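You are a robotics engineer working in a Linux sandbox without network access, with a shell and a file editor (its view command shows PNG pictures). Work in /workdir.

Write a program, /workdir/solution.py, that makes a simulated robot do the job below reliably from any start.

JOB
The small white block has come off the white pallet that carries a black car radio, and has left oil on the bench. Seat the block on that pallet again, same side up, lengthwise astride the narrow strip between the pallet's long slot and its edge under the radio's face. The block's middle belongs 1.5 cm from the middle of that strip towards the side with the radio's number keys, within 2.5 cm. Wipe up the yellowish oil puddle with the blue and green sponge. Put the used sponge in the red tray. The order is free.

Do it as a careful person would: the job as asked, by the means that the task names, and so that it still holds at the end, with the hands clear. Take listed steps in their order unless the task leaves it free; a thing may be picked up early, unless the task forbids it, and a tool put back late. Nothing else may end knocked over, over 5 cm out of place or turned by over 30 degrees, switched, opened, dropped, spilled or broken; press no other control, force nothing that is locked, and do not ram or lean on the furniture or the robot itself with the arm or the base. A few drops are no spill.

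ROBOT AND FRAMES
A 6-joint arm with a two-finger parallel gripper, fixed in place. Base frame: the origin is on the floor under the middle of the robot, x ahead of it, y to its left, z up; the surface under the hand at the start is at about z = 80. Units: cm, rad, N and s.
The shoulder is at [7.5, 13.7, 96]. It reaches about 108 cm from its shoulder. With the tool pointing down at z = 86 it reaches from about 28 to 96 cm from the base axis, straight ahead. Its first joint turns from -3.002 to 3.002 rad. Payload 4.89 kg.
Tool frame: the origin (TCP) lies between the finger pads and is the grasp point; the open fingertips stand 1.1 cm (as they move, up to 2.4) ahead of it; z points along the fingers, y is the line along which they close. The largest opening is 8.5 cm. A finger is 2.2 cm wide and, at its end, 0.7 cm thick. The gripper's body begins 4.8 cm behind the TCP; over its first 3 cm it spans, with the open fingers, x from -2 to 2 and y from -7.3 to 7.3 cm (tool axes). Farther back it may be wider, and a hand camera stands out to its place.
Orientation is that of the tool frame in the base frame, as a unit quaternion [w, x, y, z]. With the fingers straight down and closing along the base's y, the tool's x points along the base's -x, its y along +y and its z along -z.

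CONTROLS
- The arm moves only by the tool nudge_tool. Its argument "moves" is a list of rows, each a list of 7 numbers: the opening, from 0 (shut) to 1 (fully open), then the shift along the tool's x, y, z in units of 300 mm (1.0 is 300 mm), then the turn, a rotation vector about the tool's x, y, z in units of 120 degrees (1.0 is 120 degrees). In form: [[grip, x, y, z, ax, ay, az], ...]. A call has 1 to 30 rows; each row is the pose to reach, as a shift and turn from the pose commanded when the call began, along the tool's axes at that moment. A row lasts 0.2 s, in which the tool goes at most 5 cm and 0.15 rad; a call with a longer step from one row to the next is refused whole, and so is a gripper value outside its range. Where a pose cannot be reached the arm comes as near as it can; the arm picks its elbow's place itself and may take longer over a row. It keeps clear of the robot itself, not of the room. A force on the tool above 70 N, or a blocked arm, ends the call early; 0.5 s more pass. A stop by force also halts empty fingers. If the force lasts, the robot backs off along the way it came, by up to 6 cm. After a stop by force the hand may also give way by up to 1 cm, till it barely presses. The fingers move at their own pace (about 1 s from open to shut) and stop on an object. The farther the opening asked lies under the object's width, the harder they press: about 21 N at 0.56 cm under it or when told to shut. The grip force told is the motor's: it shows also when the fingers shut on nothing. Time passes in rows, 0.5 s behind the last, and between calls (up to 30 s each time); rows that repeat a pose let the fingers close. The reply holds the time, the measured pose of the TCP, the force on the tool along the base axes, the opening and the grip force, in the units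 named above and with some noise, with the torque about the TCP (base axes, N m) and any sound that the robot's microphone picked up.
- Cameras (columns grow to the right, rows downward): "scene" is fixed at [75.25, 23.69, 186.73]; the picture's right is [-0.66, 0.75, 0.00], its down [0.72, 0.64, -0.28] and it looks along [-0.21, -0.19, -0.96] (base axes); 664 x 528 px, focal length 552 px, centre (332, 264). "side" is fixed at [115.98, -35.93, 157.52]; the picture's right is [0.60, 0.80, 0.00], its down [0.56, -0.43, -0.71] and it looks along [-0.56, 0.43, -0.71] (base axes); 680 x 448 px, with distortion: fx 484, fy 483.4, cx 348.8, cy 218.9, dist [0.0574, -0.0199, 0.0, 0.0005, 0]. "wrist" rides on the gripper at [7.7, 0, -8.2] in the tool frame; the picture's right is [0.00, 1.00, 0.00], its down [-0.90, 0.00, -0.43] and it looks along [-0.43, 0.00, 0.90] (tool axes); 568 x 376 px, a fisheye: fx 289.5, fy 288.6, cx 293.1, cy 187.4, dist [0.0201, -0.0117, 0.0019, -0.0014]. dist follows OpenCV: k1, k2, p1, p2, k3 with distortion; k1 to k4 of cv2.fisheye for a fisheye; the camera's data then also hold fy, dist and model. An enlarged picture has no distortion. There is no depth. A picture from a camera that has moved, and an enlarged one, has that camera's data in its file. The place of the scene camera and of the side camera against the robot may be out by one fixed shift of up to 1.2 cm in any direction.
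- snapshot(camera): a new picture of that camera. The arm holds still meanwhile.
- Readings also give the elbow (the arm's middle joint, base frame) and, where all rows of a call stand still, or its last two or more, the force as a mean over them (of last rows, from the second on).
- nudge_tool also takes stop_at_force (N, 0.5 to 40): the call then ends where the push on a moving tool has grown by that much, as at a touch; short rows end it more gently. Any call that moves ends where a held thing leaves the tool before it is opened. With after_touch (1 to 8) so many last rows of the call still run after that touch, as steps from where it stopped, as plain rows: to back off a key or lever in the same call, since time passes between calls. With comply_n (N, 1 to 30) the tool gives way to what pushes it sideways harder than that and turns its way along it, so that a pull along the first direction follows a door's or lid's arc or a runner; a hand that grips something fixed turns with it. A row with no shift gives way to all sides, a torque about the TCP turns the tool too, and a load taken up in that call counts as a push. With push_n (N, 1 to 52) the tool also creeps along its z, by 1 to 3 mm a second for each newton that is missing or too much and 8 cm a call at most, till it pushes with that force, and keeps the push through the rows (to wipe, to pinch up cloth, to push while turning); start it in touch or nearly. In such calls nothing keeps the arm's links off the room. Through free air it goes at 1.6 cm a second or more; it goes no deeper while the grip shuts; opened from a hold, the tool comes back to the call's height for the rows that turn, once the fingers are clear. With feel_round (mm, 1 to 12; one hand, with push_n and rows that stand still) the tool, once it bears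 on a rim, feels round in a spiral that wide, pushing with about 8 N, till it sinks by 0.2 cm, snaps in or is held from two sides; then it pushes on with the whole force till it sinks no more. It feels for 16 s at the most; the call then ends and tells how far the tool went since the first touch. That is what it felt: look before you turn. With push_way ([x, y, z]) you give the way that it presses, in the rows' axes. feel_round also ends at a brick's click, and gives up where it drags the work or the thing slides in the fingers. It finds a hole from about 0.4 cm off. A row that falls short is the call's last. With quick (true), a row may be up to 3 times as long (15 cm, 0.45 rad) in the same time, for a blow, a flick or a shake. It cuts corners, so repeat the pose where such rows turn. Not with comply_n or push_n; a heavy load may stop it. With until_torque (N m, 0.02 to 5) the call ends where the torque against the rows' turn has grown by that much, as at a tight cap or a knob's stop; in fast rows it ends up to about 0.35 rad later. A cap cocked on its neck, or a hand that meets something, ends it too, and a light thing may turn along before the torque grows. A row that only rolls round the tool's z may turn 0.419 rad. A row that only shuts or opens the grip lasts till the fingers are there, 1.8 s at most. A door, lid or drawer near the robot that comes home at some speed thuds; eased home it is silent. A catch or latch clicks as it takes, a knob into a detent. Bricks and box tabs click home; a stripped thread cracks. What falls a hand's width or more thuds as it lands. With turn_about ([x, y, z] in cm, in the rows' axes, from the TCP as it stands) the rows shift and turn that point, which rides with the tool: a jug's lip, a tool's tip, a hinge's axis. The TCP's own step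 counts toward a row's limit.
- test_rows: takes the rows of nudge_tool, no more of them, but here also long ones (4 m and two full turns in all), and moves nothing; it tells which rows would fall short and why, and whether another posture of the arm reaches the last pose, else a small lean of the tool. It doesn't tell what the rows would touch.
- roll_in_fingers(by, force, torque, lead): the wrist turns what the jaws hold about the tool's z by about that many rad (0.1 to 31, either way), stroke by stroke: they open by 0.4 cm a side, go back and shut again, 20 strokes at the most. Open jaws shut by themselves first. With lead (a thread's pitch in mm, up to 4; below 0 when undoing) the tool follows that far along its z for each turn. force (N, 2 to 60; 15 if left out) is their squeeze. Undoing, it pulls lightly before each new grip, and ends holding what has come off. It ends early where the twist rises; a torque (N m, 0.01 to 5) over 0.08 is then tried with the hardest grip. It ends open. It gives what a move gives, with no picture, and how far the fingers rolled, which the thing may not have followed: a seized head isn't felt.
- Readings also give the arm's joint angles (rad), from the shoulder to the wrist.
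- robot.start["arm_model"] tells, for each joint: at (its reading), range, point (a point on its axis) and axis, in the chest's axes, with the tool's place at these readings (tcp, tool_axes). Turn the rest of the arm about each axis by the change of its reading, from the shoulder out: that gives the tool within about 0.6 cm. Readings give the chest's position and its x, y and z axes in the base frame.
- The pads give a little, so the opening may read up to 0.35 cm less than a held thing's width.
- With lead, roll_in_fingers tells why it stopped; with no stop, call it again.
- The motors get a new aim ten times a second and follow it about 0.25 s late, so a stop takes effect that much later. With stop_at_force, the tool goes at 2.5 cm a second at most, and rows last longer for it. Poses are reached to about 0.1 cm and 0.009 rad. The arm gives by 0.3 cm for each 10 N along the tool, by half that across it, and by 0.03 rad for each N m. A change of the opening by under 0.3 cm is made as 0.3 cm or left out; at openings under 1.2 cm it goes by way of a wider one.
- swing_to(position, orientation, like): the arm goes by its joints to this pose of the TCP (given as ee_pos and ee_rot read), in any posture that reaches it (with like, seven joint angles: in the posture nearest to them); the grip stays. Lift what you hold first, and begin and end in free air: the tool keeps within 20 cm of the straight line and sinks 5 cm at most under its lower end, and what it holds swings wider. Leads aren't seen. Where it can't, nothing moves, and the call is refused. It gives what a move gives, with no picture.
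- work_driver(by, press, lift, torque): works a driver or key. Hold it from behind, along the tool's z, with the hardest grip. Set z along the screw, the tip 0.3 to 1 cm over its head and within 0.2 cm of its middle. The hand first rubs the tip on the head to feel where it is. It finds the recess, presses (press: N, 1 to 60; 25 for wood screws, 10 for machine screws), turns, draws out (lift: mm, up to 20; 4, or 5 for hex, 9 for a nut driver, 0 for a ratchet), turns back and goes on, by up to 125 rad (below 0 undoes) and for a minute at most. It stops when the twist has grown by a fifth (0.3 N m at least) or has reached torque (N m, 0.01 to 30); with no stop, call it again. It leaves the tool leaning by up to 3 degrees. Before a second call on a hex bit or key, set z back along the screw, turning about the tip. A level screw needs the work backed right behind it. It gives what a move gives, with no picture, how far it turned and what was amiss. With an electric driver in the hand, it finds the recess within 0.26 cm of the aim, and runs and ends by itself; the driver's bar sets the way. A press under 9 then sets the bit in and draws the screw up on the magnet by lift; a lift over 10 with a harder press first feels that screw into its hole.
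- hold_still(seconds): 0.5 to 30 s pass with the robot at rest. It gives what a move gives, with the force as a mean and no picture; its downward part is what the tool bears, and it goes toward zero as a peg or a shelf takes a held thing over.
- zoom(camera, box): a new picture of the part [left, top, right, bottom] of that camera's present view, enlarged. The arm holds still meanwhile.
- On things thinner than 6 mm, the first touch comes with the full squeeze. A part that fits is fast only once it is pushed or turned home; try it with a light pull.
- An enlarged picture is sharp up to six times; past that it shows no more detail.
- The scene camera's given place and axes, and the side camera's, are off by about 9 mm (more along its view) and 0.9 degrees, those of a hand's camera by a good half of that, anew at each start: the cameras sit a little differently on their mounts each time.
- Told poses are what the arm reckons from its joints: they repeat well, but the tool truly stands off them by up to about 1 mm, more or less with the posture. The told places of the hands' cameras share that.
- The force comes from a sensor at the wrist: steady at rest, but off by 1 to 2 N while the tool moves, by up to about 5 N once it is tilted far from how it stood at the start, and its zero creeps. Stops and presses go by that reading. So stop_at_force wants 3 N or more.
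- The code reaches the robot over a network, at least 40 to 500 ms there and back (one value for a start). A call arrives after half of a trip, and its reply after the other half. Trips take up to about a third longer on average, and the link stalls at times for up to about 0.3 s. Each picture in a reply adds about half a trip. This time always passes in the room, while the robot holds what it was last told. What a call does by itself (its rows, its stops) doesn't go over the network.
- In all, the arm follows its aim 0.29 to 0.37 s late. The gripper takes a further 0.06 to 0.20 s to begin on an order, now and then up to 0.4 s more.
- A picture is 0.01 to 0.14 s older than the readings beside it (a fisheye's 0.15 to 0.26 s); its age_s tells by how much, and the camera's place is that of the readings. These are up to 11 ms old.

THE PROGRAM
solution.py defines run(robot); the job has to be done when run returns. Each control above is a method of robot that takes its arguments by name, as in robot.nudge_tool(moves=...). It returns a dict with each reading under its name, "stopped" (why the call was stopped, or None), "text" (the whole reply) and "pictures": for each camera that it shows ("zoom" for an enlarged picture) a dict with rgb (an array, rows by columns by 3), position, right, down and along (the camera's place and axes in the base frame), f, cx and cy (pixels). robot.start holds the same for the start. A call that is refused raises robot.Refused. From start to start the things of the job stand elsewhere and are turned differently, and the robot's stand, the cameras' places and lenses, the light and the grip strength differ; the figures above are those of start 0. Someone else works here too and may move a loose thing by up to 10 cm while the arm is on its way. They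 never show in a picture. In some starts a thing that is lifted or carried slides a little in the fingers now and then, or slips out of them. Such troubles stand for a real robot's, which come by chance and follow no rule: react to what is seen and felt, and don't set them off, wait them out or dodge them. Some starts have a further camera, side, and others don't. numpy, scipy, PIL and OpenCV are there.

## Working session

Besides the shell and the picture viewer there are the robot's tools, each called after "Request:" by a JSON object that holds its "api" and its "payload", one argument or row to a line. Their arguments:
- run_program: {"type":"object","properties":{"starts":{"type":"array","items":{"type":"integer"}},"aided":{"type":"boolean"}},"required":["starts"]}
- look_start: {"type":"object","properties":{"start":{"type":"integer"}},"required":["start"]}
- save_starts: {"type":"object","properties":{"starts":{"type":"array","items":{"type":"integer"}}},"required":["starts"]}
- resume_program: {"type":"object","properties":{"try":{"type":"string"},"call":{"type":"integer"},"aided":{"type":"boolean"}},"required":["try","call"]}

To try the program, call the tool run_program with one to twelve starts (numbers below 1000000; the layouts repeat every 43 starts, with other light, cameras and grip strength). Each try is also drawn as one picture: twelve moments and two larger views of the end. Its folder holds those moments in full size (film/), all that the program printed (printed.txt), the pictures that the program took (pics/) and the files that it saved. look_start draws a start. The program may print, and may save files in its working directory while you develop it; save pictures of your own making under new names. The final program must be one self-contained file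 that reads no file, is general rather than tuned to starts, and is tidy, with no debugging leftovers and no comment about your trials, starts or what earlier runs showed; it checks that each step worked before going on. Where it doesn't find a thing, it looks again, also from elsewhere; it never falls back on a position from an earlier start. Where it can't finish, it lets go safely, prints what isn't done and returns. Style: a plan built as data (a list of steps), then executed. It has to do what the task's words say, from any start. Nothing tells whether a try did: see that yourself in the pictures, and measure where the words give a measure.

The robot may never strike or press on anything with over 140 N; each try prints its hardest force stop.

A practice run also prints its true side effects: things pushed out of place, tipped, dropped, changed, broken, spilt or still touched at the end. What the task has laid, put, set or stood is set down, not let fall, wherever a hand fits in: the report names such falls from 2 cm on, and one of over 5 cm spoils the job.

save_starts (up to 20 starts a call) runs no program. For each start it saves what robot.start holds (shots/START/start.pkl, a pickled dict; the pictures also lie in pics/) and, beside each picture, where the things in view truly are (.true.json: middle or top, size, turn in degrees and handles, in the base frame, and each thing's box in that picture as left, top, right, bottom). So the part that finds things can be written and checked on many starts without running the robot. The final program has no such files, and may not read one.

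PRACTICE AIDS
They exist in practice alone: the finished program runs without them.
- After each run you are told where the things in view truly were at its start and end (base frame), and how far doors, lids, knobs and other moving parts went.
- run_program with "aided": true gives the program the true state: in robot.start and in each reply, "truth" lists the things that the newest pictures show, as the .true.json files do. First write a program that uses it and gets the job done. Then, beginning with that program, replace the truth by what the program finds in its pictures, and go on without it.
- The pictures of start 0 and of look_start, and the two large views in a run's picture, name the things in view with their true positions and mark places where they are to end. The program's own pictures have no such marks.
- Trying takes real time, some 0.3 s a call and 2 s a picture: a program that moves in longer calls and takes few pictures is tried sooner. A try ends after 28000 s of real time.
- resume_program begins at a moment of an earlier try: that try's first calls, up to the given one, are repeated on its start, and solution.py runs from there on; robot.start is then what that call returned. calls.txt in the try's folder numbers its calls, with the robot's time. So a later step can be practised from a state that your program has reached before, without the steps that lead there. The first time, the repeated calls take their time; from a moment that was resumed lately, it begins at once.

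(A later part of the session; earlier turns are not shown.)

```bash
cd /workdir && sed -n 1,520p solution.py
```

```text
"""Seat the white block on the radio's pallet, wipe up the oil, put the sponge in the red tray.

Lengths are in cm, angles in rad. A pose is a 4 x 4 matrix in the robot's base frame.
The fixed cameras only say where to look; what is touched is measured with the wrist camera.
"""
import math
from collections import namedtuple
from contextlib import suppress
from itertools import chain, islice, product

import cv2
import numpy as np
from scipy.ndimage import map_coordinates
from scipy.optimize import least_squares
from scipy.spatial.transform import Rotation

BENCH = 80.0
UP = np.array([0.0, 0.0, 1.0])
FINGERS_DOWN = np.diag([-1.0, 1.0, -1.0, 1.0])
FULL_OPENING = 8.5

# Block frame: origin under the block's middle, x towards its lip, y along it, z up.
BLOCK_LENGTH = 5.0
BLOCK_PROFILE = ((-1.3, 0.0), (0.05, 0.0), (0.05, 1.3), (1.3, 1.3), (1.3, 1.8), (-1.3, 1.8))
BLOCK_SCREW = (-0.4, -0.61, 0.55)
BLOCK_GRIP = np.array([-0.95, 0.0, 1.0])

# Seat frame: the frame of the seated block, whose leg stands against the pallet's edge and
# whose lip lies across the strip. x points to the radio, the number keys are towards -y.
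PALLET_EDGE, PALLET_TOP = 0.05, 1.2
SLOT_NEAR, SLOT_FAR, SLOT_LENGTH, SLOT_MIDDLE = 1.1, 2.95, 11.8, 1.5
RAIL_NEAR, RAIL_FAR, RAIL_TOP = -8.4, -1.6, 0.4
RADIO_FACE, RADIO_HALF_WIDTH, RADIO_TOP = 3.8, 16.0, 17.0

SPONGE_SIZES = ((9.0, 6.0, 3.2), (9.0, 3.2, 6.0), (6.0, 3.2, 9.0))
TRAY_SIZE = (16.0, 11.0, 5.5)
TRAY_WALL = 0.3


class Setback(Exception):
    """An action did not have the result it should have; its step starts over."""


class NoWay(Setback):
    """A move was not begun, because it could not be made safely."""


# ---------------------------------------------------------------- geometry

def heading(yaw):
    return np.array([math.cos(yaw), math.sin(yaw), 0.0])


def wrap(angle):
    return (angle + math.pi) % math.tau - math.pi


def frame(position=(0.0, 0.0, 0.0), turn=(0.0, 0.0, 0.0)):
    """The pose with this position and this rotation vector."""
    pose = np.eye(4)
    pose[:3, :3] = cv2.Rodrigues(np.array(turn, float))[0]
    pose[:3, 3] = position
    return pose


def level(position, yaw):
    return frame(position, (0.0, 0.0, yaw))


def shifted(pose, shift):
    return frame(shift) @ pose


def place(pose, points):
    return np.asarray(points, float) @ pose[:3, :3].T + pose[:3, 3]


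def yaw_of(pose):
    """The heading of a block, a tray or the tool, told by its y axis."""
    return math.atan2(-pose[0, 1], pose[1, 1])


def roll_of(pose):
    """How far a block is rolled about its length; above zero, the lip is down."""
    return math.atan2(-pose[2, 0], pose[2, 2])


def turn_between(first, second):
    return Rotation.from_matrix(first[:3, :3].T @ second[:3, :3]).as_rotvec()


def tool_pose(position, yaw, lean=0.0, side=0.0):
    """Fingers down and leaning towards yaw (and to its left by side), the camera behind them."""
    return level(position, yaw) @ frame(turn=(side, -lean, 0)) @ FINGERS_DOWN


def tool_pose_towards(position, yaw, lean, bearing):
    """A tool pose whose fingers lean towards a bearing, whatever its yaw."""
    return tool_pose(position, yaw, lean * math.cos(bearing - yaw), lean * math.sin(bearing - yaw))


def tool_angles(pose):
    """The yaw, lean and side of a tool pose."""
    axis = np.cross(pose[:3, 2], -UP)
    righting = axis * math.acos(np.clip(-pose[2, 2], -1, 1)) / (np.linalg.norm(axis) + 1e-12)
    yaw = yaw_of(frame(turn=righting) @ pose)
    return yaw, righting @ heading(yaw + math.pi / 2), -righting @ heading(yaw)


def drawn_back(pose, distance):
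    return pose @ frame((0.0, 0.0, -distance))


def rounded_rectangle(length, width, radii, per_corner=3):
    """Outline, anticlockwise; radii holds the corner radius at the +x and at the -x end."""
    points = []
    for corner, (sx, sy) in enumerate(((1, 1), (-1, 1), (-1, -1), (1, -1))):
        radius = radii[sx < 0]
        for angle in (corner + np.linspace(0, 1, per_corner)) * math.pi / 2:
            points.append((sx * (length / 2 - radius) + radius * math.cos(angle),
                           sy * (width / 2 - radius) + radius * math.sin(angle)))
    return np.array(points)


def box_points(size, per_corner=3):
    """Lower and upper outline of a box with rounded corners that stands on the origin."""
    outline = rounded_rectangle(size[0], size[1], (0.8, 0.8), per_corner)
    return np.array([(x, y, z) for z in (0.0, size[2]) for x, y in outline])


class Grid:
    """A level raster of points: columns run along x, rows along y."""

    def __init__(self, centre, half, cell):
        self.centre, self.half, self.cell = centre, half, cell
        self.corner = np.array([centre[0] - half, centre[1] - half, centre[2]])
        steps = np.arange(0.0, 2 * half + cell / 2, cell)
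        x, y = np.meshgrid(steps, steps)
        self.points = self.corner + np.dstack([x, y, np.zeros_like(x)])
        self.shape = x.shape

    def at_height(self, height):
        return Grid((*self.centre[:2], height), self.half, self.cell)

    def point(self, column, row):
        return self.corner + (column * self.cell, row * self.cell, 0.0)

    def pixels(self, points):
        return (np.asarray(points)[..., :2] - self.corner[:2]) / self.cell

    def disc(self, diameter):
        size = 2 * round(diameter / self.cell / 2) + 1
        return cv2.getStructuringElement(cv2.MORPH_ELLIPSE, (size, size))

    def morph(self, mask, operation, diameter):
        return cv2.morphologyEx(mask.astype(np.uint8), operation, self.disc(diameter)) > 0

    def blobs(self, mask, least, most):
        """The connected parts of a mask whose area lies within these limits (cm2)."""
        count, labels, stats, _ = cv2.connectedComponentsWithStats(mask.astype(np.uint8))
        return [labels == i for i in range(1, count)
                if least <= stats[i, cv2.CC_STAT_AREA] * self.cell ** 2 <= most]

    def ring(self, blob, inner, outer):
        return (self.morph(blob, cv2.MORPH_DILATE, 2 * outer)
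                & ~self.morph(blob, cv2.MORPH_DILATE, 2 * inner))


# ---------------------------------------------------------------- pictures

class View:
    """A picture with its camera.

    mount corrects the told pose of the camera. hidden lists the parts that the hand covers, as
    (left, right, top) in focal lengths from the picture's centre, each reaching to its lower edge.
    past_sponge tells that the sponge in the picture is in the hand, not on the bench.
    """

    def __init__(self, picture, mount=None, hidden=(), past_sponge=False):
        self.rgb = np.asarray(picture["rgb"], np.float32)
        self.told = np.eye(4)
        self.told[:3] = np.column_stack([picture[k] for k in ("right", "down", "along", "position")])
        self.pose = self.told if mount is None else self.told @ mount
        self.focal = np.array([picture["f"], picture.get("fy", picture["f"])])
        self.centre = np.array([picture["cx"], picture["cy"]])
        self.fisheye = picture.get("model") == "fisheye"
        self.dist = picture.get("dist")
        self.hidden, self.past_sponge = hidden, past_sponge

    @property
    def eye(self):
        return self.pose[:3, 3]

    def project(self, points, pose=None):
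        """Pixels of these points; far outside the picture for those out of the lens's field."""
        pose = self.pose if pose is None else pose
        local = (np.asarray(points, float) - pose[:3, 3]) @ pose[:3, :3]
        radius = np.hypot(local[..., :1], local[..., 1:2]) + 1e-9
        angle = np.arctan2(radius, local[..., 2:])
        if self.fisheye:
            bent = angle * np.polyval([*self.dist[::-1], 1.0], angle ** 2)
        else:
            bent = np.tan(angle)
            if self.dist is not None:
                bent = bent * np.polyval([self.dist[4], self.dist[1], self.dist[0], 1.0], bent ** 2)
        pixels = self.centre + self.focal * local[..., :2] / radius * bent
        return np.where(angle < 1.0, pixels, -1e4)

    def ground(self, pixel, height):
        """Where the ray of a pixel of an undistorted picture reaches this height."""
        ray = self.pose[:3, :3] @ [*((pixel - self.centre) / self.focal), 1.0]
        return self.eye + ray * (height - self.eye[2]) / ray[2]

    def shows(self, pixels):
        shown = ((pixels >= 1) & (pixels <= np.array(self.rgb.shape[1::-1]) - 2)).all(axis=-1)
        u, v = np.moveaxis((pixels - self.centre) / self.focal, -1, 0)
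        for left, right, top in self.hidden:
            shown &= (u < left) | (u > right) | (v < top)
        return shown


class Overhead:
    """A view redrawn from above on a grid, white-balanced and sorted by colour."""

    def __init__(self, view, grid):
        self.view, self.grid = view, grid
        rgb = cv2.GaussianBlur(view.rgb, (0, 0), 0.7)
        top = rgb.max(axis=2)
        grey = (top - rgb.min(axis=2) < 0.3 * top) & (top >= 0.55 * np.percentile(top, 90))
        white = np.median(rgb[grey], axis=0) if grey.any() else np.full(3, 200, np.float32)
        pixels = view.project(grid.points).astype(np.float32)
        image = cv2.remap(rgb / white, pixels, None, cv2.INTER_LINEAR)
        self.seen = view.shows(pixels)
        if view.past_sponge:
            self.seen &= ~grid.morph(image.max(axis=2) > 1.2 * image[..., 0] + 0.02, cv2.MORPH_DILATE, 1.6)
        self.image = image * self.seen[..., None]
        r, g, b = self.image.transpose(2, 0, 1)
        self.light = self.image.mean(axis=2)
        greenish = (g - r > 0.16 * g) & (g > 0.15) & (b < 1.04 * g)
        self.green = greenish & (b - r < 0.52 * (g - r))
        self.belt = greenish & ~self.green
        self.blue = (b > 1.15 * g) & (b > 1.4 * r) & (b > 0.2) & (g < 0.62)
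        self.red = (r > 1.4 * g) & (r > 1.4 * b) & (r > 0.25) & (b > 0.6 * g)
        self.sponge = self.green | self.blue
        self.pale = (self.light > 0.6) & (np.ptp(self.image, axis=2) < 0.2 * self.light)
        self.dark = self.seen & (self.light < 0.4) & ~(self.sponge | self.belt | self.red)

    def share(self, mask, region):
        """How much of the visible part of a region lies in a mask."""
        return (mask & region).sum() / max((self.seen & region).sum(), 1)

    def bench_colour(self):
        """The mean colour of the pale surface around each point."""
        weight = self.pale.astype(np.float32)
        window = (round(20 / self.grid.cell),) * 2
        total = cv2.blur(self.image * weight[..., None], window) + 1e-4
        return total / (cv2.blur(weight, window)[..., None] + 1e-4)

    def oil(self):
        """Where the bench is tinted olive: less blue than the pale surface around it."""
        r, g, b = (self.image / self.bench_colour() + 1e-4).transpose(2, 0, 1)
        tint = 1 - b / g
        strong = self.grid.morph(self.seen & ((tint > 0.5) | self.green), cv2.MORPH_DILATE, 1.5)
        return self.seen & ~strong & (tint > 0.075) & (abs(r / g - 0.97) < 0.1) & (g > 0.55)

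    def outlined(self, region):
        """Patches in a region that are wider than the block and have an edge all round, such as a steel dish."""
        grid = self.grid
        edges = cv2.morphologyEx(self.light, cv2.MORPH_GRADIENT, np.ones((2, 2))) > 0.1 * self.light + 0.02
        edges = grid.morph(edges & region & grid.morph(self.seen, cv2.MORPH_ERODE, 1.0), cv2.MORPH_CLOSE, 1.0)
        outlines = cv2.findContours(edges.astype(np.uint8), cv2.RETR_EXTERNAL, cv2.CHAIN_APPROX_SIMPLE)[0]
        return grid.morph(cv2.drawContours(np.zeros(grid.shape, np.uint8), outlines, -1, 1, -1), cv2.MORPH_OPEN, 6.0)


# ---------------------------------------------------------------- spotting things by colour

Spot = namedtuple("Spot", "score position detail")


def spot_trays(top):
    grid = top.grid
    red = grid.morph(top.red, cv2.MORPH_CLOSE, 1.5)
    return [Spot(min(blob.sum() * grid.cell ** 2 / 180, 1.0), grid.points[blob].mean(axis=0), None)
            for blob in grid.blobs(grid.morph(red, cv2.MORPH_OPEN, 1.0), 50, 600)]


def spot_sponges(top):
    grid, spots = top.grid, []
    for blob in grid.blobs(grid.morph(grid.morph(top.sponge, cv2.MORPH_CLOSE, 0.8),
                                      cv2.MORPH_OPEN, 2.0), 18, 150):
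        area = blob.sum() * grid.cell ** 2
        free = top.share(top.pale | top.red, grid.ring(blob, 1.0, 2.5))
        green = min(0.3 + top.share(top.green, blob), 1.0)
        if free > 0.35:
            spots.append(Spot(min(area / 55, 1.0) * free * green, grid.points[blob].mean(axis=0), None))
    return spots


def spot_puddles(top):
    """Olive patches on clear bench; the detail is the patch's outline."""
    grid, spots = top.grid, []
    oil = top.oil()
    for blob in grid.blobs(grid.morph(grid.morph(oil, cv2.MORPH_CLOSE, 1.5), cv2.MORPH_OPEN, 0.7), 2, 120):
        points = grid.points[blob]
        hull = cv2.convexHull(points[:, :2].astype(np.float32))
        filled = cv2.fillConvexPoly(np.zeros(grid.shape, np.uint8),
                                    np.round(grid.pixels(hull)).astype(np.int32), 1) > 0
        ring = grid.ring(filled, 0.7, 2.0)
        clear = top.share(top.pale & ~oil, ring)
        if clear > 0.7 and ring.any() and top.seen[ring].mean() > 0.6:
            tint = 1 - top.image[blob][:, 2].mean() / top.image[blob][:, 1].mean()
            score = clear * min(cv2.contourArea(hull) / 15, 1.0) * min(tint / 0.2, 1.0)
            spots.append(Spot(score, grid.points[filled].mean(axis=0), hull[:, 0].astype(float)))
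    return spots


def spot_seats(top):
    """Long slots in a white pallet with the black radio beside them; the detail is the seat."""
    grid, spots = top.grid, []
    for blob in grid.blobs(top.belt, 3, 30):
        points = grid.points[blob]
        centre = points.mean(axis=0)
        along, across = np.linalg.svd(points - centre, full_matrices=False)[2][:2]
        length, width = np.ptp(points @ along), np.ptp(points @ across)
        white = top.share(top.light > 0.55, grid.ring(blob, 0.4, 0.9))
        if not (8 < length < 14 and width < 2.8 and white > 0.5):
            continue
        lengthwise, crosswise = (grid.points - centre) @ along, (grid.points - centre) @ across
        black = [top.share(top.dark, (abs(lengthwise) < 8) & (abs(side * crosswise - 6) < 3.5))
                 for side in (1, -1)]
        if abs(black[0] - black[1]) > 0.2:
            inward = across * np.sign(black[0] - black[1])
            seat = level((*centre[:2], BENCH), math.atan2(inward[1], inward[0]))
            seat = seat @ frame((-(SLOT_NEAR + SLOT_FAR) / 2, -SLOT_MIDDLE, 0))
            spots.append(Spot(abs(black[0] - black[1]) * white, seat[:3, 3], seat))
    return spots


def spot_blocks(top, most=4):
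    """Patches of the block's size that are whiter than an even, pale surround; tray and sponge count as bench."""
    grid = top.grid
    neighbours = grid.morph(grid.morph(top.red | top.sponge, cv2.MORPH_OPEN, 4.5), cv2.MORPH_DILATE, 1.5)
    white = np.where(neighbours[..., None], top.bench_colour(), top.image).min(axis=2)
    x, y = (Grid((0, 0, 0), 5, grid.cell).points[..., k] for k in (0, 1))
    best = np.full(grid.shape, -1.0, np.float32)
    for yaw in np.arange(0, math.pi, math.pi / 12):
        along = x * math.cos(yaw) + y * math.sin(yaw)
        across = y * math.cos(yaw) - x * math.sin(yaw)
        ends, sides = (abs(across) < 1.2), (abs(along) < 2.4)
        parts = [(abs(along) < 2.2) & (abs(across) < 1.0),
                 ends & (abs(along - 3.6) < 0.6), ends & (abs(along + 3.6) < 0.6),
                 sides & (abs(across - 2.4) < 0.6), sides & (abs(across + 2.4) < 0.6)]
        middle, *around = [cv2.filter2D(white, -1, (p / p.sum()).astype(np.float32)) for p in parts]
        best = np.maximum(best, np.where(middle > 0.85, middle - np.max(around, axis=0), -1))
    distance = np.hypot(x, y)
    ring = ((distance > 3.7) & (distance < 5)).astype(np.float32)
    seen, total, squares = (cv2.filter2D(top.seen * white ** k, -1, ring / ring.sum()) for k in (0, 1, 2))
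    seen = np.maximum(seen, 0.5)
    score = best / (1 + np.maximum(squares / seen - (total / seen) ** 2, 0) / 0.08 ** 2)
    rows, columns = np.nonzero((score == cv2.dilate(score, grid.disc(5))) & (score > 0.02))
    spots = [Spot(float(score[r, c]), grid.point(c, r), None) for r, c in zip(rows, columns)]
    return sorted(spots, key=lambda spot: -spot.score)[:most]


Fit = namedtuple("Fit", "pose size match seen")


def fit_box(top, colour, covers, size, near):
    """The upright box whose outline best matches the patch of a colour next to a point.

    covers marks what may be in front of the box. match is the overlap of patch and outline,
    seen the part of the outline in which the colour shows.
    """
    grid, eye = top.grid, top.view.eye
    blobs = grid.blobs(grid.morph(colour, cv2.MORPH_OPEN, 0.6), 6, 900)
    if not blobs:
        return None
    gaps = [np.linalg.norm(grid.points[blob][:, :2] - near[:2], axis=1).min() for blob in blobs]
    patch = np.any([blob for blob, gap in zip(blobs, gaps) if gap < min(gaps) + size[1] / 2], axis=0)
    weight = np.where(patch, 1.0, np.where(covers | ~top.seen, 0.0, -1.0)).astype(np.float32)
    position = np.array([*grid.points[patch].mean(axis=0)[:2], BENCH])
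    corners = box_points(size)
    yaws = np.arange(0, math.pi, 0.1)
    for _ in range(3):
        placings = []
        for yaw in yaws:
            points = place(level(position, yaw), corners)
            points = eye + (points - eye) * (eye[2] - grid.corner[2]) / (eye[2] - points[:, 2:])
            outline = cv2.convexHull(np.round(grid.pixels(points) * 16).astype(np.int32))
            origin = outline.min(axis=(0, 1)) // 16
            shape = cv2.fillConvexPoly(np.zeros((outline.max(axis=(0, 1)) // 16 - origin + 2)[::-1], np.uint8),
                                       outline - origin * 16, 255, cv2.LINE_AA, 4) > 160
            total = cv2.filter2D(weight, -1, shape.astype(np.float32), anchor=(0, 0),
                                 borderType=cv2.BORDER_CONSTANT)
            row, column = np.unravel_index(total.argmax(), total.shape)
            placings.append((total[row, column], yaw, (column - origin[0], row - origin[1]), shape, row, column))
        _, yaw, shift, shape, row, column = max(placings, key=lambda placing: placing[0])
        position = position + np.array([*shift, 0]) * grid.cell
        yaws = yaw + np.arange(-0.16, 0.17, 0.02)
    covered = weight[row:row + shape.shape[0], column:column + shape.shape[1]]
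    covered = covered[shape[:covered.shape[0], :covered.shape[1]]]
    hits = (covered > 0).sum()
    return Fit(level(position, yaw), size, hits / (patch.sum() + (covered < 0).sum()), hits / shape.sum())


# ---------------------------------------------------------------- measuring things by their edges

class Shape:
    """Points along a thing's edges. Where lit is set, the brighter side is left of each edge."""

    def __init__(self, lines, solids=(), lit=False, lowest=-1.0, spacing=0.3):
        points, tangents, lengths = [], [], []
        for line in lines:
            for start, end in zip(np.array(line[:-1], float), np.array(line[1:], float)):
                length = np.linalg.norm(end - start)
                count = math.ceil(length / spacing - 1e-6)
                points += [start + (end - start) * (k + 0.5) / count for k in range(count)]
                tangents += [(end - start) / max(length, 1e-9)] * count
                lengths += [length / max(count, 1)] * count
        kept = np.array(points)[:, 2] > lowest
        self.points, self.tangents, self.lengths = (np.array(part)[kept] for part in (points, tangents, lengths))
        self.solids, self.lit = np.array(solids), lit
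        self.middle = (np.min(points, axis=0) + np.max(points, axis=0)) / 2

    def drawn(self, pose, view):
        """The edge points that a view can see: indices, pixels and normals in the picture."""
        eye = place(np.linalg.inv(pose), view.eye)
        clear = np.ones(len(self.points), bool)
        for low, high in self.solids:
            limits = (np.array([low + 0.03, high - 0.03])[:, None] - self.points) / (eye - self.points + 1e-9)
            clear &= np.maximum(limits.min(axis=0).max(axis=1), 0) > limits.max(axis=0).min(axis=1)
        index = np.nonzero(clear)[0]
        pixels = view.project(place(pose, self.points[index]))
        along = view.project(place(pose, self.points[index] + 0.01 * self.tangents[index])) - pixels
        along /= np.linalg.norm(along, axis=1, keepdims=True) + 1e-9
        return index, pixels, np.column_stack([along[:, 1], -along[:, 0]])


def block_shape(lowest):
    half = BLOCK_LENGTH / 2
    ends = [[(x, y, z) for x, z in BLOCK_PROFILE + BLOCK_PROFILE[:1]] for y in (-half, half)]
    sides = [[(x, -half, z), (x, half, z)] for x, z in BLOCK_PROFILE]
    (back, foot), (inner, _), _, (tip, under), (_, top), _ = BLOCK_PROFILE
    x, y, radius = BLOCK_SCREW
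    screw = [(x, y, top) + radius * heading(a) for a in np.linspace(0, math.tau, 17)]
    solids = [((back, -half, foot), (inner, half, top)), ((back, -half, under), (tip, half, top))]
    return Shape(ends + sides + [screw], solids, lowest=lowest)


def pallet_shape():
    width = SLOT_FAR - SLOT_NEAR
    outline = rounded_rectangle(SLOT_LENGTH, width, (0.4, width / 2), 6)
    slot = [(SLOT_NEAR + width / 2 + b, SLOT_MIDDLE + a, PALLET_TOP) for a, b in outline]
    edge = [(PALLET_EDGE, SLOT_MIDDLE + 7, PALLET_TOP), (PALLET_EDGE, SLOT_MIDDLE - 7, PALLET_TOP)]
    return Shape([slot + slot[:1], edge], lit=True)


BLOCK, BLOCK_BEHIND_RAIL, PALLET = block_shape(-1.0), block_shape(RAIL_TOP + 0.1), pallet_shape()
BLOCK_CORNERS = np.array([(x, y, z) for x, z in BLOCK_PROFILE for y in (-BLOCK_LENGTH / 2, 0, BLOCK_LENGTH / 2)])
RESTING_ROLLS = (0.0, math.pi / 4, -math.pi / 2, math.pi)


def resting_block(position, yaw, roll):
    """The block with its middle over a point of a surface, lying on it with this roll."""
    pose = frame(turn=(0, 0, yaw)) @ frame(turn=(0, roll, 0))
    middle = place(pose, BLOCK.middle)
    return shifted(pose, np.asarray(position) - (*middle[:2], place(pose, BLOCK_CORNERS)[:, 2].min()))


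class CloseUp(View):
    """An enlarged picture of a point, with the steps in its brightness and the parts that are burnt out."""

    STEP = 0.012
    DIRECTIONS = 16

    def __init__(self, picture, mount, target):
        super().__init__(picture, mount)
        self.scale = self.focal[0] / ((target - self.eye) @ self.pose[:3, 2])
        light = np.log(self.rgb.mean(axis=2) + 15)
        fine = max(self.scale / 30, 1.3)
        sharp, soft = (np.array(np.gradient(cv2.GaussianBlur(light, (0, 0), blur))[::-1]) * fine
                       for blur in (fine, 3.5 * fine))
        self.slopes = (sharp - soft) * (np.linalg.norm(sharp, axis=0) > np.linalg.norm(soft, axis=0))
        darkest = cv2.erode(cv2.GaussianBlur(self.rgb.mean(axis=2), (0, 0), fine), np.ones((round(4 * fine),) * 2))
        self.glare = np.clip((darkest - 245) / 5, 0, 1)

    def steps(self, pixels, normals, lit):
        """How clearly (0 to 1) and how steeply the brightness steps along these normals."""
        slope = np.stack([map_coordinates(s, (pixels[..., 1], pixels[..., 0]), order=1) for s in self.slopes], -1)
        rise = (slope * normals).sum(axis=-1)
        rise = rise if lit else abs(rise)
        return np.clip(rise / self.STEP, 0, 1) * (rise > 0.88 * np.linalg.norm(slope, axis=-1)), rise

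    def scan(self, shape, poses, radius):
        """Slides each pose over the picture; gives (score, pose) at its best place, best first."""
        cell = max(round(self.scale / 9), 1)
        reach = round(radius * self.scale / cell)
        strength = np.linalg.norm(self.slopes, axis=0)
        maps = []
        for angle in np.arange(self.DIRECTIONS) * math.tau / self.DIRECTIONS:
            rise = self.slopes[0] * math.cos(angle) + self.slopes[1] * math.sin(angle)
            rise = rise if shape.lit else abs(rise)
            edge = (np.clip(rise / self.STEP / 1.5, 0, 1) * (rise > 0.92 * strength)).astype(np.float32)
            edge = cv2.dilate(cv2.blur(edge, (3, 3)), np.ones((cell + 2, cell + 2)))[::cell, ::cell]
            maps.append(np.pad(edge - 0.5, 2 * reach + 1))
        results = []
        for pose in poses:
            index, pixels, normals = shape.drawn(pose, self)
            corners = np.round(pixels / cell).astype(int) + reach + 1
            bins = np.round(np.arctan2(normals[:, 1], normals[:, 0]) / math.tau * self.DIRECTIONS).astype(int)
            total = np.zeros((2 * reach + 1,) * 2, np.float32)
            for (u, v), k, length in zip(corners, bins % self.DIRECTIONS, shape.lengths[index]):
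                window = maps[k][max(v, 0):v + len(total), max(u, 0):u + len(total)]
                if window.shape == total.shape:
                    total += length * window
            shift = (np.array(np.unravel_index(total.argmax(), total.shape)[::-1]) - reach) * cell
            middle = place(pose, shape.middle)
            moved = self.ground(self.project(middle) + shift, middle[2])
            results.append((total.max(), shifted(pose, moved - middle)))
        return sorted(results, key=lambda result: -result[0])
```

View /workdir/tmp/oil.png

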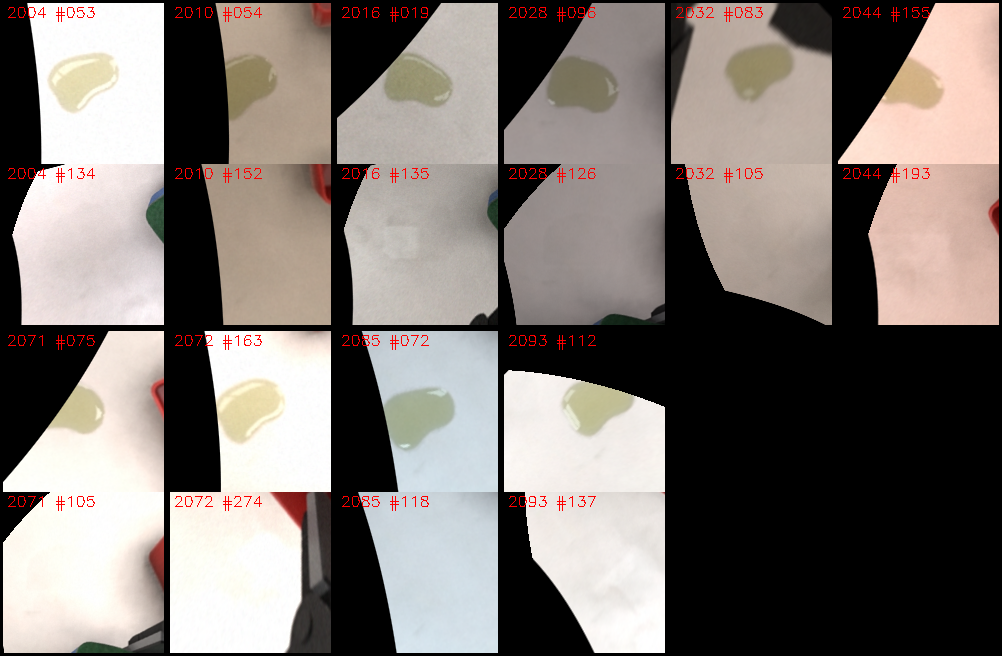

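```bash
cd /workdir && sed -n 520,1050p solution.py
```

```text
        return sorted(results, key=lambda result: -result[0])

    def match(self, shape, pose, reach):
        """Pairs edge points of the shape with the picture's edges within reach; few are expected in glare."""
        index, pixels, normals = shape.drawn(pose, self)
        offsets = np.linspace(-1, 1, 41) * reach * self.scale
        clarity, rise = self.steps(pixels[:, None] + offsets[:, None] * normals[:, None], normals[:, None], shape.lit)
        peak = np.zeros(rise.shape, bool)
        peak[:, 1:-1] = (rise[:, 1:-1] >= rise[:, :-2]) & (rise[:, 1:-1] > rise[:, 2:])
        merit = peak * clarity * np.sqrt(np.clip(rise, 0, 6 * self.STEP)) * np.exp(-np.linspace(-1, 1, 41) ** 2)
        best = merit.argmax(axis=1)
        weight = (clarity * peak)[np.arange(len(best)), best] * shape.lengths[index]
        glare = map_coordinates(self.glare, pixels.T[::-1], order=0)
        expected = shape.lengths[index] * self.shows(pixels) * (1 - 0.8 * glare)
        return Match(self, shape.points[index], pixels + offsets[best, None] * normals, normals, weight,
                     np.maximum(expected, weight).sum())


Match = namedtuple("Match", "view points pixels normals weights length")
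Measure = namedtuple("Measure", "pose score share")

# How far a pose may give while it is fitted: shifts along and turns about x, y and the vertical.
LEVEL = (5.0, 5.0, 0.1, 0.003, 0.003, 1.0)
RESTING = (3.0, 3.0, 0.3, 0.006, 0.006, 0.5)
FREE = (3.0, 3.0, 3.0, 0.2, 0.3, 0.5)
HELD = (1.0, 1.0, 1.0, 0.003, 0.3, 0.003)
FIXED = (0.02, 0.02, 0.02, 0.005, 0.005, 0.005)
MOUNT_GIVE = (0.5, 0.5, 1.0, 0.01, 0.01, 0.01)
VIEW_GIVE = (0.05, 0.05, 0.05)


def nudged(pose, middle, change):
    """A pose shifted and turned about a point of its own, in level axes of its own heading."""
    axes = level(place(pose, middle), yaw_of(pose))
    return axes @ frame(change[:3], change[3:6]) @ np.linalg.inv(axes) @ pose


def misfits(match, pose, camera=None):
    """Distances of matched points from their edges, weighted, in units of the usual error."""
    pixels = match.view.project(place(pose, match.points), camera)
    miss = ((pixels - match.pixels) * match.normals).sum(axis=1) / match.view.scale / 0.03
    return miss / np.sqrt(1 + abs(miss) / 2) * np.sqrt(match.weights)


def measure(shape, guess, views, give):
    """Draws a pose onto the edges in the views and tells how much of them it explains.

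    The pose is that for the last view; the earlier views may be out against it by a little.
    """
    def poses(x):
        pose = nudged(guess, shape.middle, x)
        return [shifted(pose, shift) for shift in x[6:].reshape(-1, 3)] + [pose]

    def paired(x, reach):
        return [view.match(shape, pose, reach) for view, pose in zip(views, poses(x))]

    def residuals(x, matches):
        return np.concatenate([*map(misfits, matches, poses(x)), x / give])

    give = give + VIEW_GIVE * (len(views) - 1)
    change = np.zeros(len(give))
    scale = np.r_[1, 1, 1, 0.3, 0.3, 0.3, np.ones(len(give) - 6)]
    for reach in (0.35, 0.25, 0.15, 0.1):
        change = least_squares(residuals, change, x_scale=scale, max_nfev=8, args=(paired(change, reach),)).x
    matches = paired(change, 0.08)
    found = sum(np.maximum(m.weights - 0.1 * misfits(m, pose) ** 2, 0).sum() for m, pose in zip(matches, poses(change)))
    length = sum(m.length for m in matches)
    return Measure(poses(change)[-1], (found - 0.5 * length) / len(views), found / max(length, 10 * len(views)))


def recognise(shape, poses, view, radius, give, keep=8):
    """The best fits, in a view, of a shape that stands within radius of one of these poses."""
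    scanned = view.scan(shape, poses, radius)
    scanned = view.scan(shape, [pose for _, pose in scanned[:5 * keep]], 0.6)
    fits = [measure(shape, pose, [view], give) for _, pose in scanned[:keep]]
    return sorted(fits, key=lambda fit: -fit.score)


def screw_shows(block, view):
    """Whether the screw shows dark on the top of a block at this pose; glare leaves less contrast."""
    x, y, radius = BLOCK_SCREW
    points = place(block, [(x, y + k * radius, BLOCK_PROFILE[-1][1]) for k in (-0.6, 0.6, -2, 2)])
    light = map_coordinates(view.rgb.mean(axis=2), view.project(points).T[::-1], order=1)
    return light[:2].max() < np.interp(light[2:].min(), (240, 250), (0.85, 0.96)) * light[2:].min()


def solve_mount(shape, matches, guess):
    """The correction of the wrist camera's mount under which all views show one level pose."""
    def residuals(x):
        pose, mount = nudged(guess, shape.middle, x), frame(x[6:9], x[9:])
        return np.concatenate([misfits(m, pose, m.view.told @ mount) for m in matches] + [x / (LEVEL + MOUNT_GIVE)])

    result = least_squares(residuals, np.zeros(12), x_scale=(1, 1, 1, 0.1, 0.1, 0.1) * 2)
    error = math.sqrt(2 * result.cost / sum(m.weights.sum() for m in matches))
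    return frame(result.x[6:9], result.x[9:]), nudged(guess, shape.middle, result.x), error


# ---------------------------------------------------------------- the arm and the room round it

def fingertip(opening):
    """How far the fingertips stand ahead of the TCP."""
    return float(np.interp(opening, (0.0, 3.0, 5.0, 6.4, FULL_OPENING), (2.4, 2.35, 2.07, 1.75, 1.1)))


def box_filling(low, high, spacing):
    axes = [np.linspace(a, b, math.ceil((b - a) / spacing) + 1) for a, b in zip(low, high)]
    return np.array(list(product(*axes)))


def fingertip_points(opening):
    tip, half = fingertip(opening), opening / 2
    points = box_filling((-1.1, half, tip), (1.1, half + 1.0, tip), 0.25)
    return np.vstack([points, points * (1, -1, 1)])


def hand_points(opening):
    """Points of the fingers, their links, the gripper's body, its camera and the wrist."""
    tip, half = fingertip(opening), opening / 2
    parts = (((-1.1, half, tip - 4), (1.1, half + 1.35, tip), 1.2),
             ((-1.9, 0, -9), (1.9, min(half + 3.2, 7.3), tip - 4), 2.5),
             ((-5.5, 0, -12.2), (9.7, 1.8, -8.3), 2.5),
             ((-3.8, 0, -18), (3.8, 3.8, -9), 4.0),
             ((-6, 0, -30), (6, 6, -18), 6.0))
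    points = np.vstack([box_filling(*part) for part in parts])
    return np.vstack([points, points * (1, -1, 1)])


class Arm:
    """Moves the tool and knows what it can reach."""

    ROWS = 20
    LAST_JOINT_LIMIT = 2.95

    def __init__(self, robot):
        self.robot = robot
        self.opening = FULL_OPENING
        self.read(robot.start)
        model = robot.start["arm_model"]
        point, axis = np.array(model["point"]), np.array(model["axis"])
        wrist = point[6] + axis[6] * ((point[5] - point[6]) @ axis[6])
        upper_arm, forearm, self.wrist_length = np.linalg.norm(
            np.cross(np.diff([point[1], point[3], point[4], wrist], axis=0), axis[1]), axis=1)
        self.shoulder = point[0] + robot.start["chest position"]
        self.offset = (wrist - point[0]) @ axis[1]
        self.hand_length = np.linalg.norm(model["tcp"] - wrist)
        self.span = upper_arm + forearm - 1.0

    def read(self, reply):
        w, x, y, z = reply["ee_rot"]
        self.pose = frame(reply["ee_pos"], Rotation.from_quat((x, y, z, w)).as_rotvec())
        self.width, self.grip_force = reply["gripper_width"], reply["grasp_force"]
        return reply["stopped"]

    @property
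    def holds(self):
        return self.grip_force > 1.5

    def bearing(self, point):
        return math.atan2(point[1] - self.shoulder[1], point[0] - self.shoulder[0])

    def radius(self, point):
        return math.hypot(point[0] - self.shoulder[0], point[1] - self.shoulder[1])

    def strain(self, poses):
        """How far upper arm and forearm stretch for these poses, and the last joint's angles."""
        poses = np.array(poses)
        y, z = poses[:, :3, 1], poses[:, :3, 2]
        wrist = poses[:, :3, 3] - self.hand_length * z - self.shoulder
        radius = np.maximum(np.hypot(wrist[:, 0], wrist[:, 1]), self.offset)
        angle = np.arctan2(wrist[:, 1], wrist[:, 0]) + np.arccos(self.offset / radius)
        across = np.column_stack([np.cos(angle), np.sin(angle), 0 * angle])
        outward = np.cross(z, across)
        outward /= np.linalg.norm(outward, axis=1, keepdims=True)
        stretch = np.linalg.norm(wrist - self.offset * across - self.wrist_length * outward, axis=1)
        return stretch, np.arctan2((y * outward).sum(axis=1), (y * np.cross(outward, z)).sum(axis=1))

    def reaches(self, poses):
        stretch, last_joint = self.strain(poses)
        return bool(((stretch > 18) & (stretch < self.span) & (abs(last_joint) < self.LAST_JOINT_LIMIT)).all())

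    def posture(self, pose):
        """A pose in terms that can be blended without passing the last joint's stop."""
        yaw, lean, side = tool_angles(pose)
        bearing, last_joint = self.bearing(pose[:3, 3]), self.strain([pose])[1][0]
        twist = wrap(yaw - bearing + last_joint) - last_joint
        return np.array([bearing, self.radius(pose[:3, 3]), pose[2, 3], twist, lean, side])

    def blend(self, start, goal, shares):
        first, last = self.posture(start), self.posture(goal)
        return [tool_pose((*(self.shoulder + radius * heading(bearing))[:2], z), bearing + twist, lean, side)
                for bearing, radius, z, twist, lean, side in first + np.outer(shares, last - first)]

    def between(self, way, pace, turn):
        """Poses along a way, at most pace and turn apart; the way's first pose is left out."""
        poses = []
        for start, goal in zip(way, way[1:]):
            probe = [start] + self.blend(start, goal, (0.25, 0.5, 0.75, 1.0))
            count = 4 * max(max(np.linalg.norm(b[:3, 3] - a[:3, 3]) / pace,
                                np.linalg.norm(turn_between(a, b)) / turn) for a, b in zip(probe, probe[1:]))
            count = math.ceil(count - 0.02)
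            poses += self.blend(start, goal, np.arange(1, count + 1) / count) if count > 0 else []
        return poses or [way[-1]]

    def row(self, pose):
        shift = place(np.linalg.inv(self.pose), pose[:3, 3]) / 30
        turn = turn_between(self.pose, pose) / math.radians(120)
        return [float(value) for value in (self.opening / FULL_OPENING, *shift, *turn)]

    def move(self, *goals, pace=4.0, turn=0.125, **options):
        """Goes through these poses; tells whether a touch ended the move."""
        poses = self.between([self.pose, *goals], pace, turn)
        held = self.holds
        for first in range(0, len(poses), self.ROWS):
            stretch = poses[first:first + self.ROWS]
            stopped = self.read(self.robot.nudge_tool(moves=[self.row(pose) for pose in stretch], **options))
            if (held and not self.holds) or (stopped and "left the tool" in stopped):
                raise Setback("the thing slipped out of the fingers")
            if stopped and "as much as was asked" in stopped:
                return True
            if stopped:
                raise Setback(stopped)
            if np.linalg.norm(self.pose[:3, 3] - stretch[-1][:3, 3]) > 2.5:
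                raise Setback("the arm fell short of its aim")
        return False

    def feel(self, goal, pace=0.3):
        """Goes gently towards a pose until something is touched."""
        return self.move(goal, pace=pace, turn=0.05, stop_at_force=4.0)

    def jaws(self, opening):
        self.opening = opening
        self.read(self.robot.nudge_tool(moves=[self.row(self.pose)]))
        self.settle()

    def settle(self):
        self.read(self.robot.hold_still(seconds=0.5))


class Surroundings:
    """The rail, the pallet and the radio, and whatever the cameras saw on the bench."""

    HEIGHTS = {"tray": 5.7, "sponge": 3.4, "oil": 2.5, "clutter": 4.0}

    def __init__(self):
        self.seat = None
        self.grid = Grid((20, 0, BENCH + 1), 105, 0.5)
        self.slant = np.full(self.grid.shape, 1.3)
        self.masks = {kind: np.zeros(self.grid.shape, bool) for kind in self.HEIGHTS}
        self.gaps = {kind: np.full(self.grid.shape, 50.0) for kind in self.HEIGHTS}

    def from_seat(self, points):
        return place(np.linalg.inv(self.seat), points)

    def mark(self, kind, mask):
        self.masks[kind] = mask
        outside, inside = (cv2.distanceTransform(m.astype(np.uint8), cv2.DIST_L2, 5) for m in (~mask, mask))
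        self.gaps[kind] = (np.minimum(outside, 100) - np.minimum(inside, 100)) * self.grid.cell

    def tray_in(self, view):
        """Where a view shows the tray and where it rules it out: red must show at its foot and at its rim."""
        foot, rim = (Overhead(view, self.grid.at_height(BENCH + z)) for z in (0.0, TRAY_SIZE[2]))
        absent = [top.seen & ~self.grid.morph(top.red | top.sponge, cv2.MORPH_CLOSE, 1.5) for top in (foot, rim)]
        return self.grid.morph(foot.red & rim.red, cv2.MORPH_OPEN, 1.0), absent[0] | absent[1]

    def add_from_afar(self, view):
        """Takes in the tray from a fixed camera, if it shows where it was not known to be."""
        shown = np.any([self.masks["tray"], *self.grid.blobs(self.tray_in(view)[0], 20, 400)], axis=0)
        if (shown & (self.gaps["tray"] > 3)).sum() * self.grid.cell ** 2 > 15:
            self.mark("tray", shown)

    def add(self, view):
        """Takes in a view of the wrist camera. A slanting one only clears places that were seen from above."""
        grid, top = self.grid, Overhead(view, self.grid)
        sight = view.eye - grid.points
        slant = np.hypot(sight[..., 0], sight[..., 1]) / sight[..., 2]
        trusted = top.seen & (slant < np.maximum(self.slant, 0.8))
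        self.slant[trusted] = slant[trusted]
        x, oil = self.from_seat(grid.points)[..., 0], top.oil()
        on_bench = x < RAIL_FAR - 1
        known = grid.morph(top.sponge | top.red | top.belt, cv2.MORPH_DILATE, 2.0)
        odd = top.seen & ((top.light < 0.4) | (np.ptp(top.image, axis=2) > 0.6 * top.light))
        odd |= top.outlined((x < RAIL_NEAR) & ~grid.morph(known | oil, cv2.MORPH_DILATE, 2.0))
        for kind, mask in (("sponge", top.sponge), ("oil", oil), ("clutter", odd & ~known)):
            mask = grid.morph(mask, cv2.MORPH_OPEN, 1.0) & on_bench
            self.mark(kind, np.where(trusted, mask, self.masks[kind] & (mask | ~top.seen)))
        shown, absent = self.tray_in(view)
        self.mark("tray", on_bench & (shown | (self.masks["tray"] & ~(absent & (slant < 1.3)))))

    def gap(self, kind, points):
        """The level distance of points from things of a kind; below zero within them."""
        column, row = np.clip(np.round(self.grid.pixels(points)).astype(int), 0, self.grid.shape[0] - 1).T
        return self.gaps[kind][row, column]

    def ground(self, points):
        """The height of bench, rail, belt or pallet under these points."""
        x = self.from_seat(points)[..., 0]
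        return BENCH + np.select([x > PALLET_EDGE - 0.1, (x > RAIL_NEAR - 0.3) & (x < RAIL_FAR + 0.1)],
                                 [PALLET_TOP, RAIL_TOP])

    def risk(self, points, ignore=()):
        """Zero where the points are clear of everything, infinite where they meet the radio."""
        if self.seat is None:
            return 0.0
        x, y, z = self.from_seat(points).T
        radio = np.max([RADIO_FACE - x, abs(y) - RADIO_HALF_WIDTH, z - RADIO_TOP], axis=0).min()
        gaps = [np.maximum(self.gap(kind, points), z - height).min()
                for kind, height in self.HEIGHTS.items() if kind not in ignore]
        return math.inf if radio < 1.0 else max(2.2 - radio, 0) + sum(max(1.0 - gap, 0) for gap in gaps)

    def free_spots(self, near, arm):
        """Clear places on the bench within easy reach, with a clear way there and on to the seat; best first."""
        def crowding(points, wanted):
            return np.maximum(wanted - np.min([self.gap(kind, points) for kind in self.HEIGHTS], axis=0), 0)

        spots = place(self.seat, list(product(range(-30, -13, 2), range(-14, 17, 2), [0])))
        ways = [spots + share * (end - spots) for end in (near, self.seat[:3, 3]) for share in np.arange(0.1, 1, 0.1)]
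        cost = (crowding(spots, 8) + 0.06 * sum(crowding(way, 5) for way in ways)
                + 0.04 * np.linalg.norm(spots - near, axis=1) + [0.1 * max(arm.radius(spot) - 74, 0) for spot in spots])
        return spots[np.argsort(cost)]


# ---------------------------------------------------------------- getting about and looking

Load = namedtuple("Load", "name points ignore heights")
NO_LOAD = Load(None, np.empty((0, 3)), (), (BENCH + 9, BENCH + 15, BENCH + 21))

OPEN_HAND_HIDES = ((-2.0, -0.28, 0.11), (0.28, 2.0, 0.11))
FULL_HAND_HIDES = ((-2.0, 2.0, 0.11),)
WHOLE_BENCH = Grid((20, 0, BENCH + 1), 105, 0.25)
TOUR = ((-0.6, 46), (0, 66), (-0.6, 66), (0.3, 46), (0.6, 66), (1.3, 60), (-1.2, 60))
DETOURS = ((0, 0), (-5, 0), (0, 6), (0, -6), (5, 0), (-10, 0), (-7, 10), (-7, -10), (10, 0), (-18, 0))


def squared(hold):
    """The block's pose in the tool frame, centred and set square as the closing fingers leave it."""
    x, y = hold[:3, 0] * (1, 0, 1), np.sign(hold[:3, 1]) * (0, 1, 0)
    x /= np.linalg.norm(x)
    return np.vstack([np.column_stack([x, y, np.cross(x, y), hold[:3, 3] * (1, 0, 1)]), hold[3]])


def block_load(hold):
    return Load("block", place(hold, BLOCK_CORNERS), (), (BENCH + 1.5, BENCH + 5.0, BENCH + 7.0))


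def sponge_load(hold, size):
    points = box_filling((-size[0] / 2, -size[1] / 2, 0), (size[0] / 2, size[1] / 2, size[2]), 1.6)
    return Load("sponge", place(hold, points), ("sponge", "oil"), (BENCH + 2.0, BENCH + 5.2, BENCH + 7.3))


def cheapest(options, what):
    """The choice of the cheapest of these (cost, choice) pairs."""
    cost, choice = min(options, key=lambda option: option[0], default=(math.inf, None))
    if cost == math.inf:
        raise NoWay(f"there is no safe way to {what}")
    return choice


class Hand:
    """Takes the tool and its load safely from place to place, and looks about with it."""

    def __init__(self, robot):
        self.robot = robot
        self.arm = Arm(robot)
        self.room = Surroundings()
        self.load = NO_LOAD
        self.mount = np.eye(4)
        self.lens = View(robot.start["pictures"]["wrist"])
        self.camera = np.linalg.inv(self.arm.pose) @ self.lens.told
        self.first_views = [View(picture, hidden=OPEN_HAND_HIDES if name == "wrist" else ())
                            for name, picture in robot.start["pictures"].items()]
        self.fixed_cameras = [name for name in robot.start["pictures"] if name != "wrist"]
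        for name in self.fixed_cameras:
            self.room.add_from_afar(View(robot.start["pictures"][name]))
        self.last_seen, self.blocked_grips = {}, []

    def risk(self, poses, opening, load=NO_LOAD):
        if not self.arm.reaches(poses):
            return math.inf
        points = np.vstack([hand_points(opening), load.points])
        return self.room.risk(np.vstack([place(pose, points) for pose in poses]), load.ignore)

    @staticmethod
    def raised(pose, height, opening, load=NO_LOAD):
        """A pose drawn back along the fingers until fingers and load are above a height."""
        lowest = place(pose, np.vstack([fingertip_points(opening), load.points]))[:, 2].min()
        return drawn_back(pose, max(height - lowest, 0) / -pose[2, 2])

    def route(self, start, goal, opening, load):
        """The risk and the poses of the best way up from a pose and over to above another."""
        best = (math.inf, None)
        ends = [self.room.from_seat(pose[:3, 3])[0] for pose in (start, goal)]
        for (rank, height), detour in product(enumerate(load.heights), DETOURS):
            cost = 0.25 * rank + 0.01 * math.hypot(*detour)
            if cost >= best[0]:
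                continue
            first, last = (self.raised(pose, height, opening, load) for pose in (start, goal))
            middle = shifted(self.arm.blend(first, last, [0.5])[0], self.room.seat[:3, :2] @ detour)
            if load.name and any(detour) and self.room.from_seat(middle[:3, 3])[0] < min(*ends, -35):
                continue
            cost += self.risk(self.arm.between([first, middle, last], 2.0, 0.2), opening, load)
            if cost < best[0]:
                best = (cost, [first, middle, last])
        return best

    def travel(self, goal):
        """Goes to a pose in free air; warily where it carries the block or comes down among the things."""
        way = cheapest([self.route(self.arm.pose, goal, self.arm.opening, self.load)], "get there")
        if self.load.name == "sponge":
            self.arm.move(*way, goal, pace=2.5, turn=0.1)
        elif self.load.name is None and goal[2, 3] > BENCH + 15:
            self.arm.move(*way, goal)
        elif self.arm.move(*way, goal, pace=1.0, turn=0.08, stop_at_force=12.0):
            raise Setback("the hand met something on its way")

    def hindrance(self, grip):
        """A cost for each time that the fingers were stopped on their way down to much the same grip."""
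        return 4.0 * sum(np.linalg.norm(grip[:2, 3] - other[:2, 3]) < 1.8 and abs(grip[:3, 1] @ other[:3, 1]) > 0.8
                         for other in self.blocked_grips)

    def grasp(self, pose, squeeze, load):
        """Goes down to a pose from just above it, closes the fingers and looks whether the tray was moved."""
        if self.arm.feel(pose, pace=0.5):
            if np.linalg.norm(self.arm.pose[:3, 3] - pose[:3, 3]) > 0.6:
                self.blocked_grips.append(pose)
                raise Setback(f"the fingers met something on their way down to the {load.name}")
            self.arm.move(drawn_back(self.arm.pose, 0.5))
        self.load = load
        self.arm.jaws(squeeze)
        if not self.arm.holds:
            raise Setback(f"the fingers missed the {load.name}")
        for view in self.fixed_views():
            self.room.add_from_afar(view)

    def lower(self, floor):
        """Sinks until the load or a finger touches; tells how high the load then should be."""
        def height(points):
            return place(self.arm.pose, points)[:, 2].min() - floor

        depth = max(height(self.load.points) + 0.6, height(fingertip_points(self.arm.width)) - 0.5)
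        self.arm.feel(shifted(self.arm.pose, -depth * UP), pace=0.25 if self.load.name == "block" else 0.5)
        return height(self.load.points)

    def release(self, opening):
        self.load = NO_LOAD
        self.arm.jaws(opening)

    def release_sponge(self, floor):
        """Opens wide and rises a little. If the sponge hangs on a fingertip, it is stripped off."""
        low = self.arm.pose
        for _ in range(3):
            self.release(FULL_OPENING)
            self.arm.move(shifted(low, 4.5 * UP), pace=1.0)
            top = Overhead(self.wide_view(), Grid((*low[:2, 3], floor + 3), 12, 0.25))
            if top.sponge.sum() * top.grid.cell ** 2 < 100:
                return
            depth = place(low, fingertip_points(FULL_OPENING))[:, 2].min() - floor - 1.2
            self.arm.feel(shifted(low, -depth * UP), pace=0.5)
            self.arm.jaws(SPONGE_SIZES[0][1] - 0.5)
        self.release(FULL_OPENING)

    def withdraw(self):
        """Draws the empty hand out along its fingers, towards the shoulder if it lacks room, and opens it."""
        out = self.raised(self.arm.pose, BENCH + 9, self.arm.opening)
        ends = (shifted(out, -k * heading(self.arm.bearing(out[:3, 3]))) for k in range(0, 11, 2))
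        end = next((pose for pose in ends if self.risk([pose], FULL_OPENING) < math.inf), out)
        self.arm.move(out if self.arm.reaches([out]) else end, end, pace=2.0)
        if self.arm.opening < FULL_OPENING:
            self.arm.jaws(FULL_OPENING)

    def let_go(self):
        """Sets down what is held, on a clear place if it can be reached, and clears the hand."""
        self.arm.settle()
        if self.load.name:
            spotter = spot_blocks if self.load.name == "block" else spot_sponges
            if self.arm.holds:
                with suppress(Setback, self.robot.Refused):
                    pose = self.raised(self.arm.pose, self.load.heights[0], self.arm.opening, self.load)
                    spot = self.room.free_spots(pose[:3, 3], self.arm)[0]
                    self.travel(shifted(pose, (*(spot - pose[:3, 3])[:2], 0)))
                with suppress(Setback, self.robot.Refused):
                    self.lower(BENCH)
            self.last_seen[spotter] = np.array([*place(self.arm.pose, self.load.points).mean(axis=0)[:2], BENCH + 1])
        if self.load.name == "sponge":
            self.release_sponge(BENCH)
        elif self.load.name == "block":
            self.release(self.arm.opening + 2.5)
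        self.withdraw()

    def is_clear(self):
        """Whether the hand is empty, well above the bench and well away from the radio."""
        points = place(self.arm.pose, hand_points(self.arm.opening))
        return (not self.arm.holds and points[:, 2].min() > BENCH + 20
                and self.room.from_seat(points)[:, 0].max() < RADIO_FACE - 12)

    def park(self):
        position = place(self.room.seat, (-30, 0, 28))
        self.travel(tool_pose(position, self.arm.bearing(position)))

    def vantage(self, target, standoff, yaw=None):
        """A pose that points the fingers at a target, as upright and as near to this yaw as can be."""
        bearing = self.arm.bearing(target)
        yaw = bearing if yaw is None else yaw
        options = []
        for turn, lean, towards in product((0, 0.3, -0.3, 0.6, -0.6, 1.2, -1.2), np.arange(0, 0.76, 0.15),
                                           (bearing, yaw_of(self.room.seat))):
            cost = abs(turn) + lean
            if all(cost < option[0] for option in options):
                pose = drawn_back(tool_pose_towards(target, yaw + turn, lean, towards), standoff)
                options.append((cost + 3 * self.risk([pose], FULL_OPENING), pose))
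        return cheapest(options, "look at it")

    def fixed_views(self):
        return [View(self.robot.snapshot(camera=name)["pictures"][name]) for name in self.fixed_cameras]

    def wide_view(self):
        self.arm.settle()
        full = self.load.name == "sponge"
        picture = self.robot.snapshot(camera="wrist")["pictures"]["wrist"]
        view = View(picture, self.mount, FULL_HAND_HIDES if full else OPEN_HAND_HIDES, full)
        if self.room.seat is not None:
            self.room.add(view)
        return view

    def view_from_above(self, target):
        aim = np.array([*target[:2], BENCH + 1]) - 2.5 * heading(self.arm.bearing(target))
        self.travel(self.vantage(aim, 22.0))
        return self.wide_view()

    def close_up(self, target, half):
        """An enlarged picture of what lies within half of a target."""
        self.arm.settle()
```

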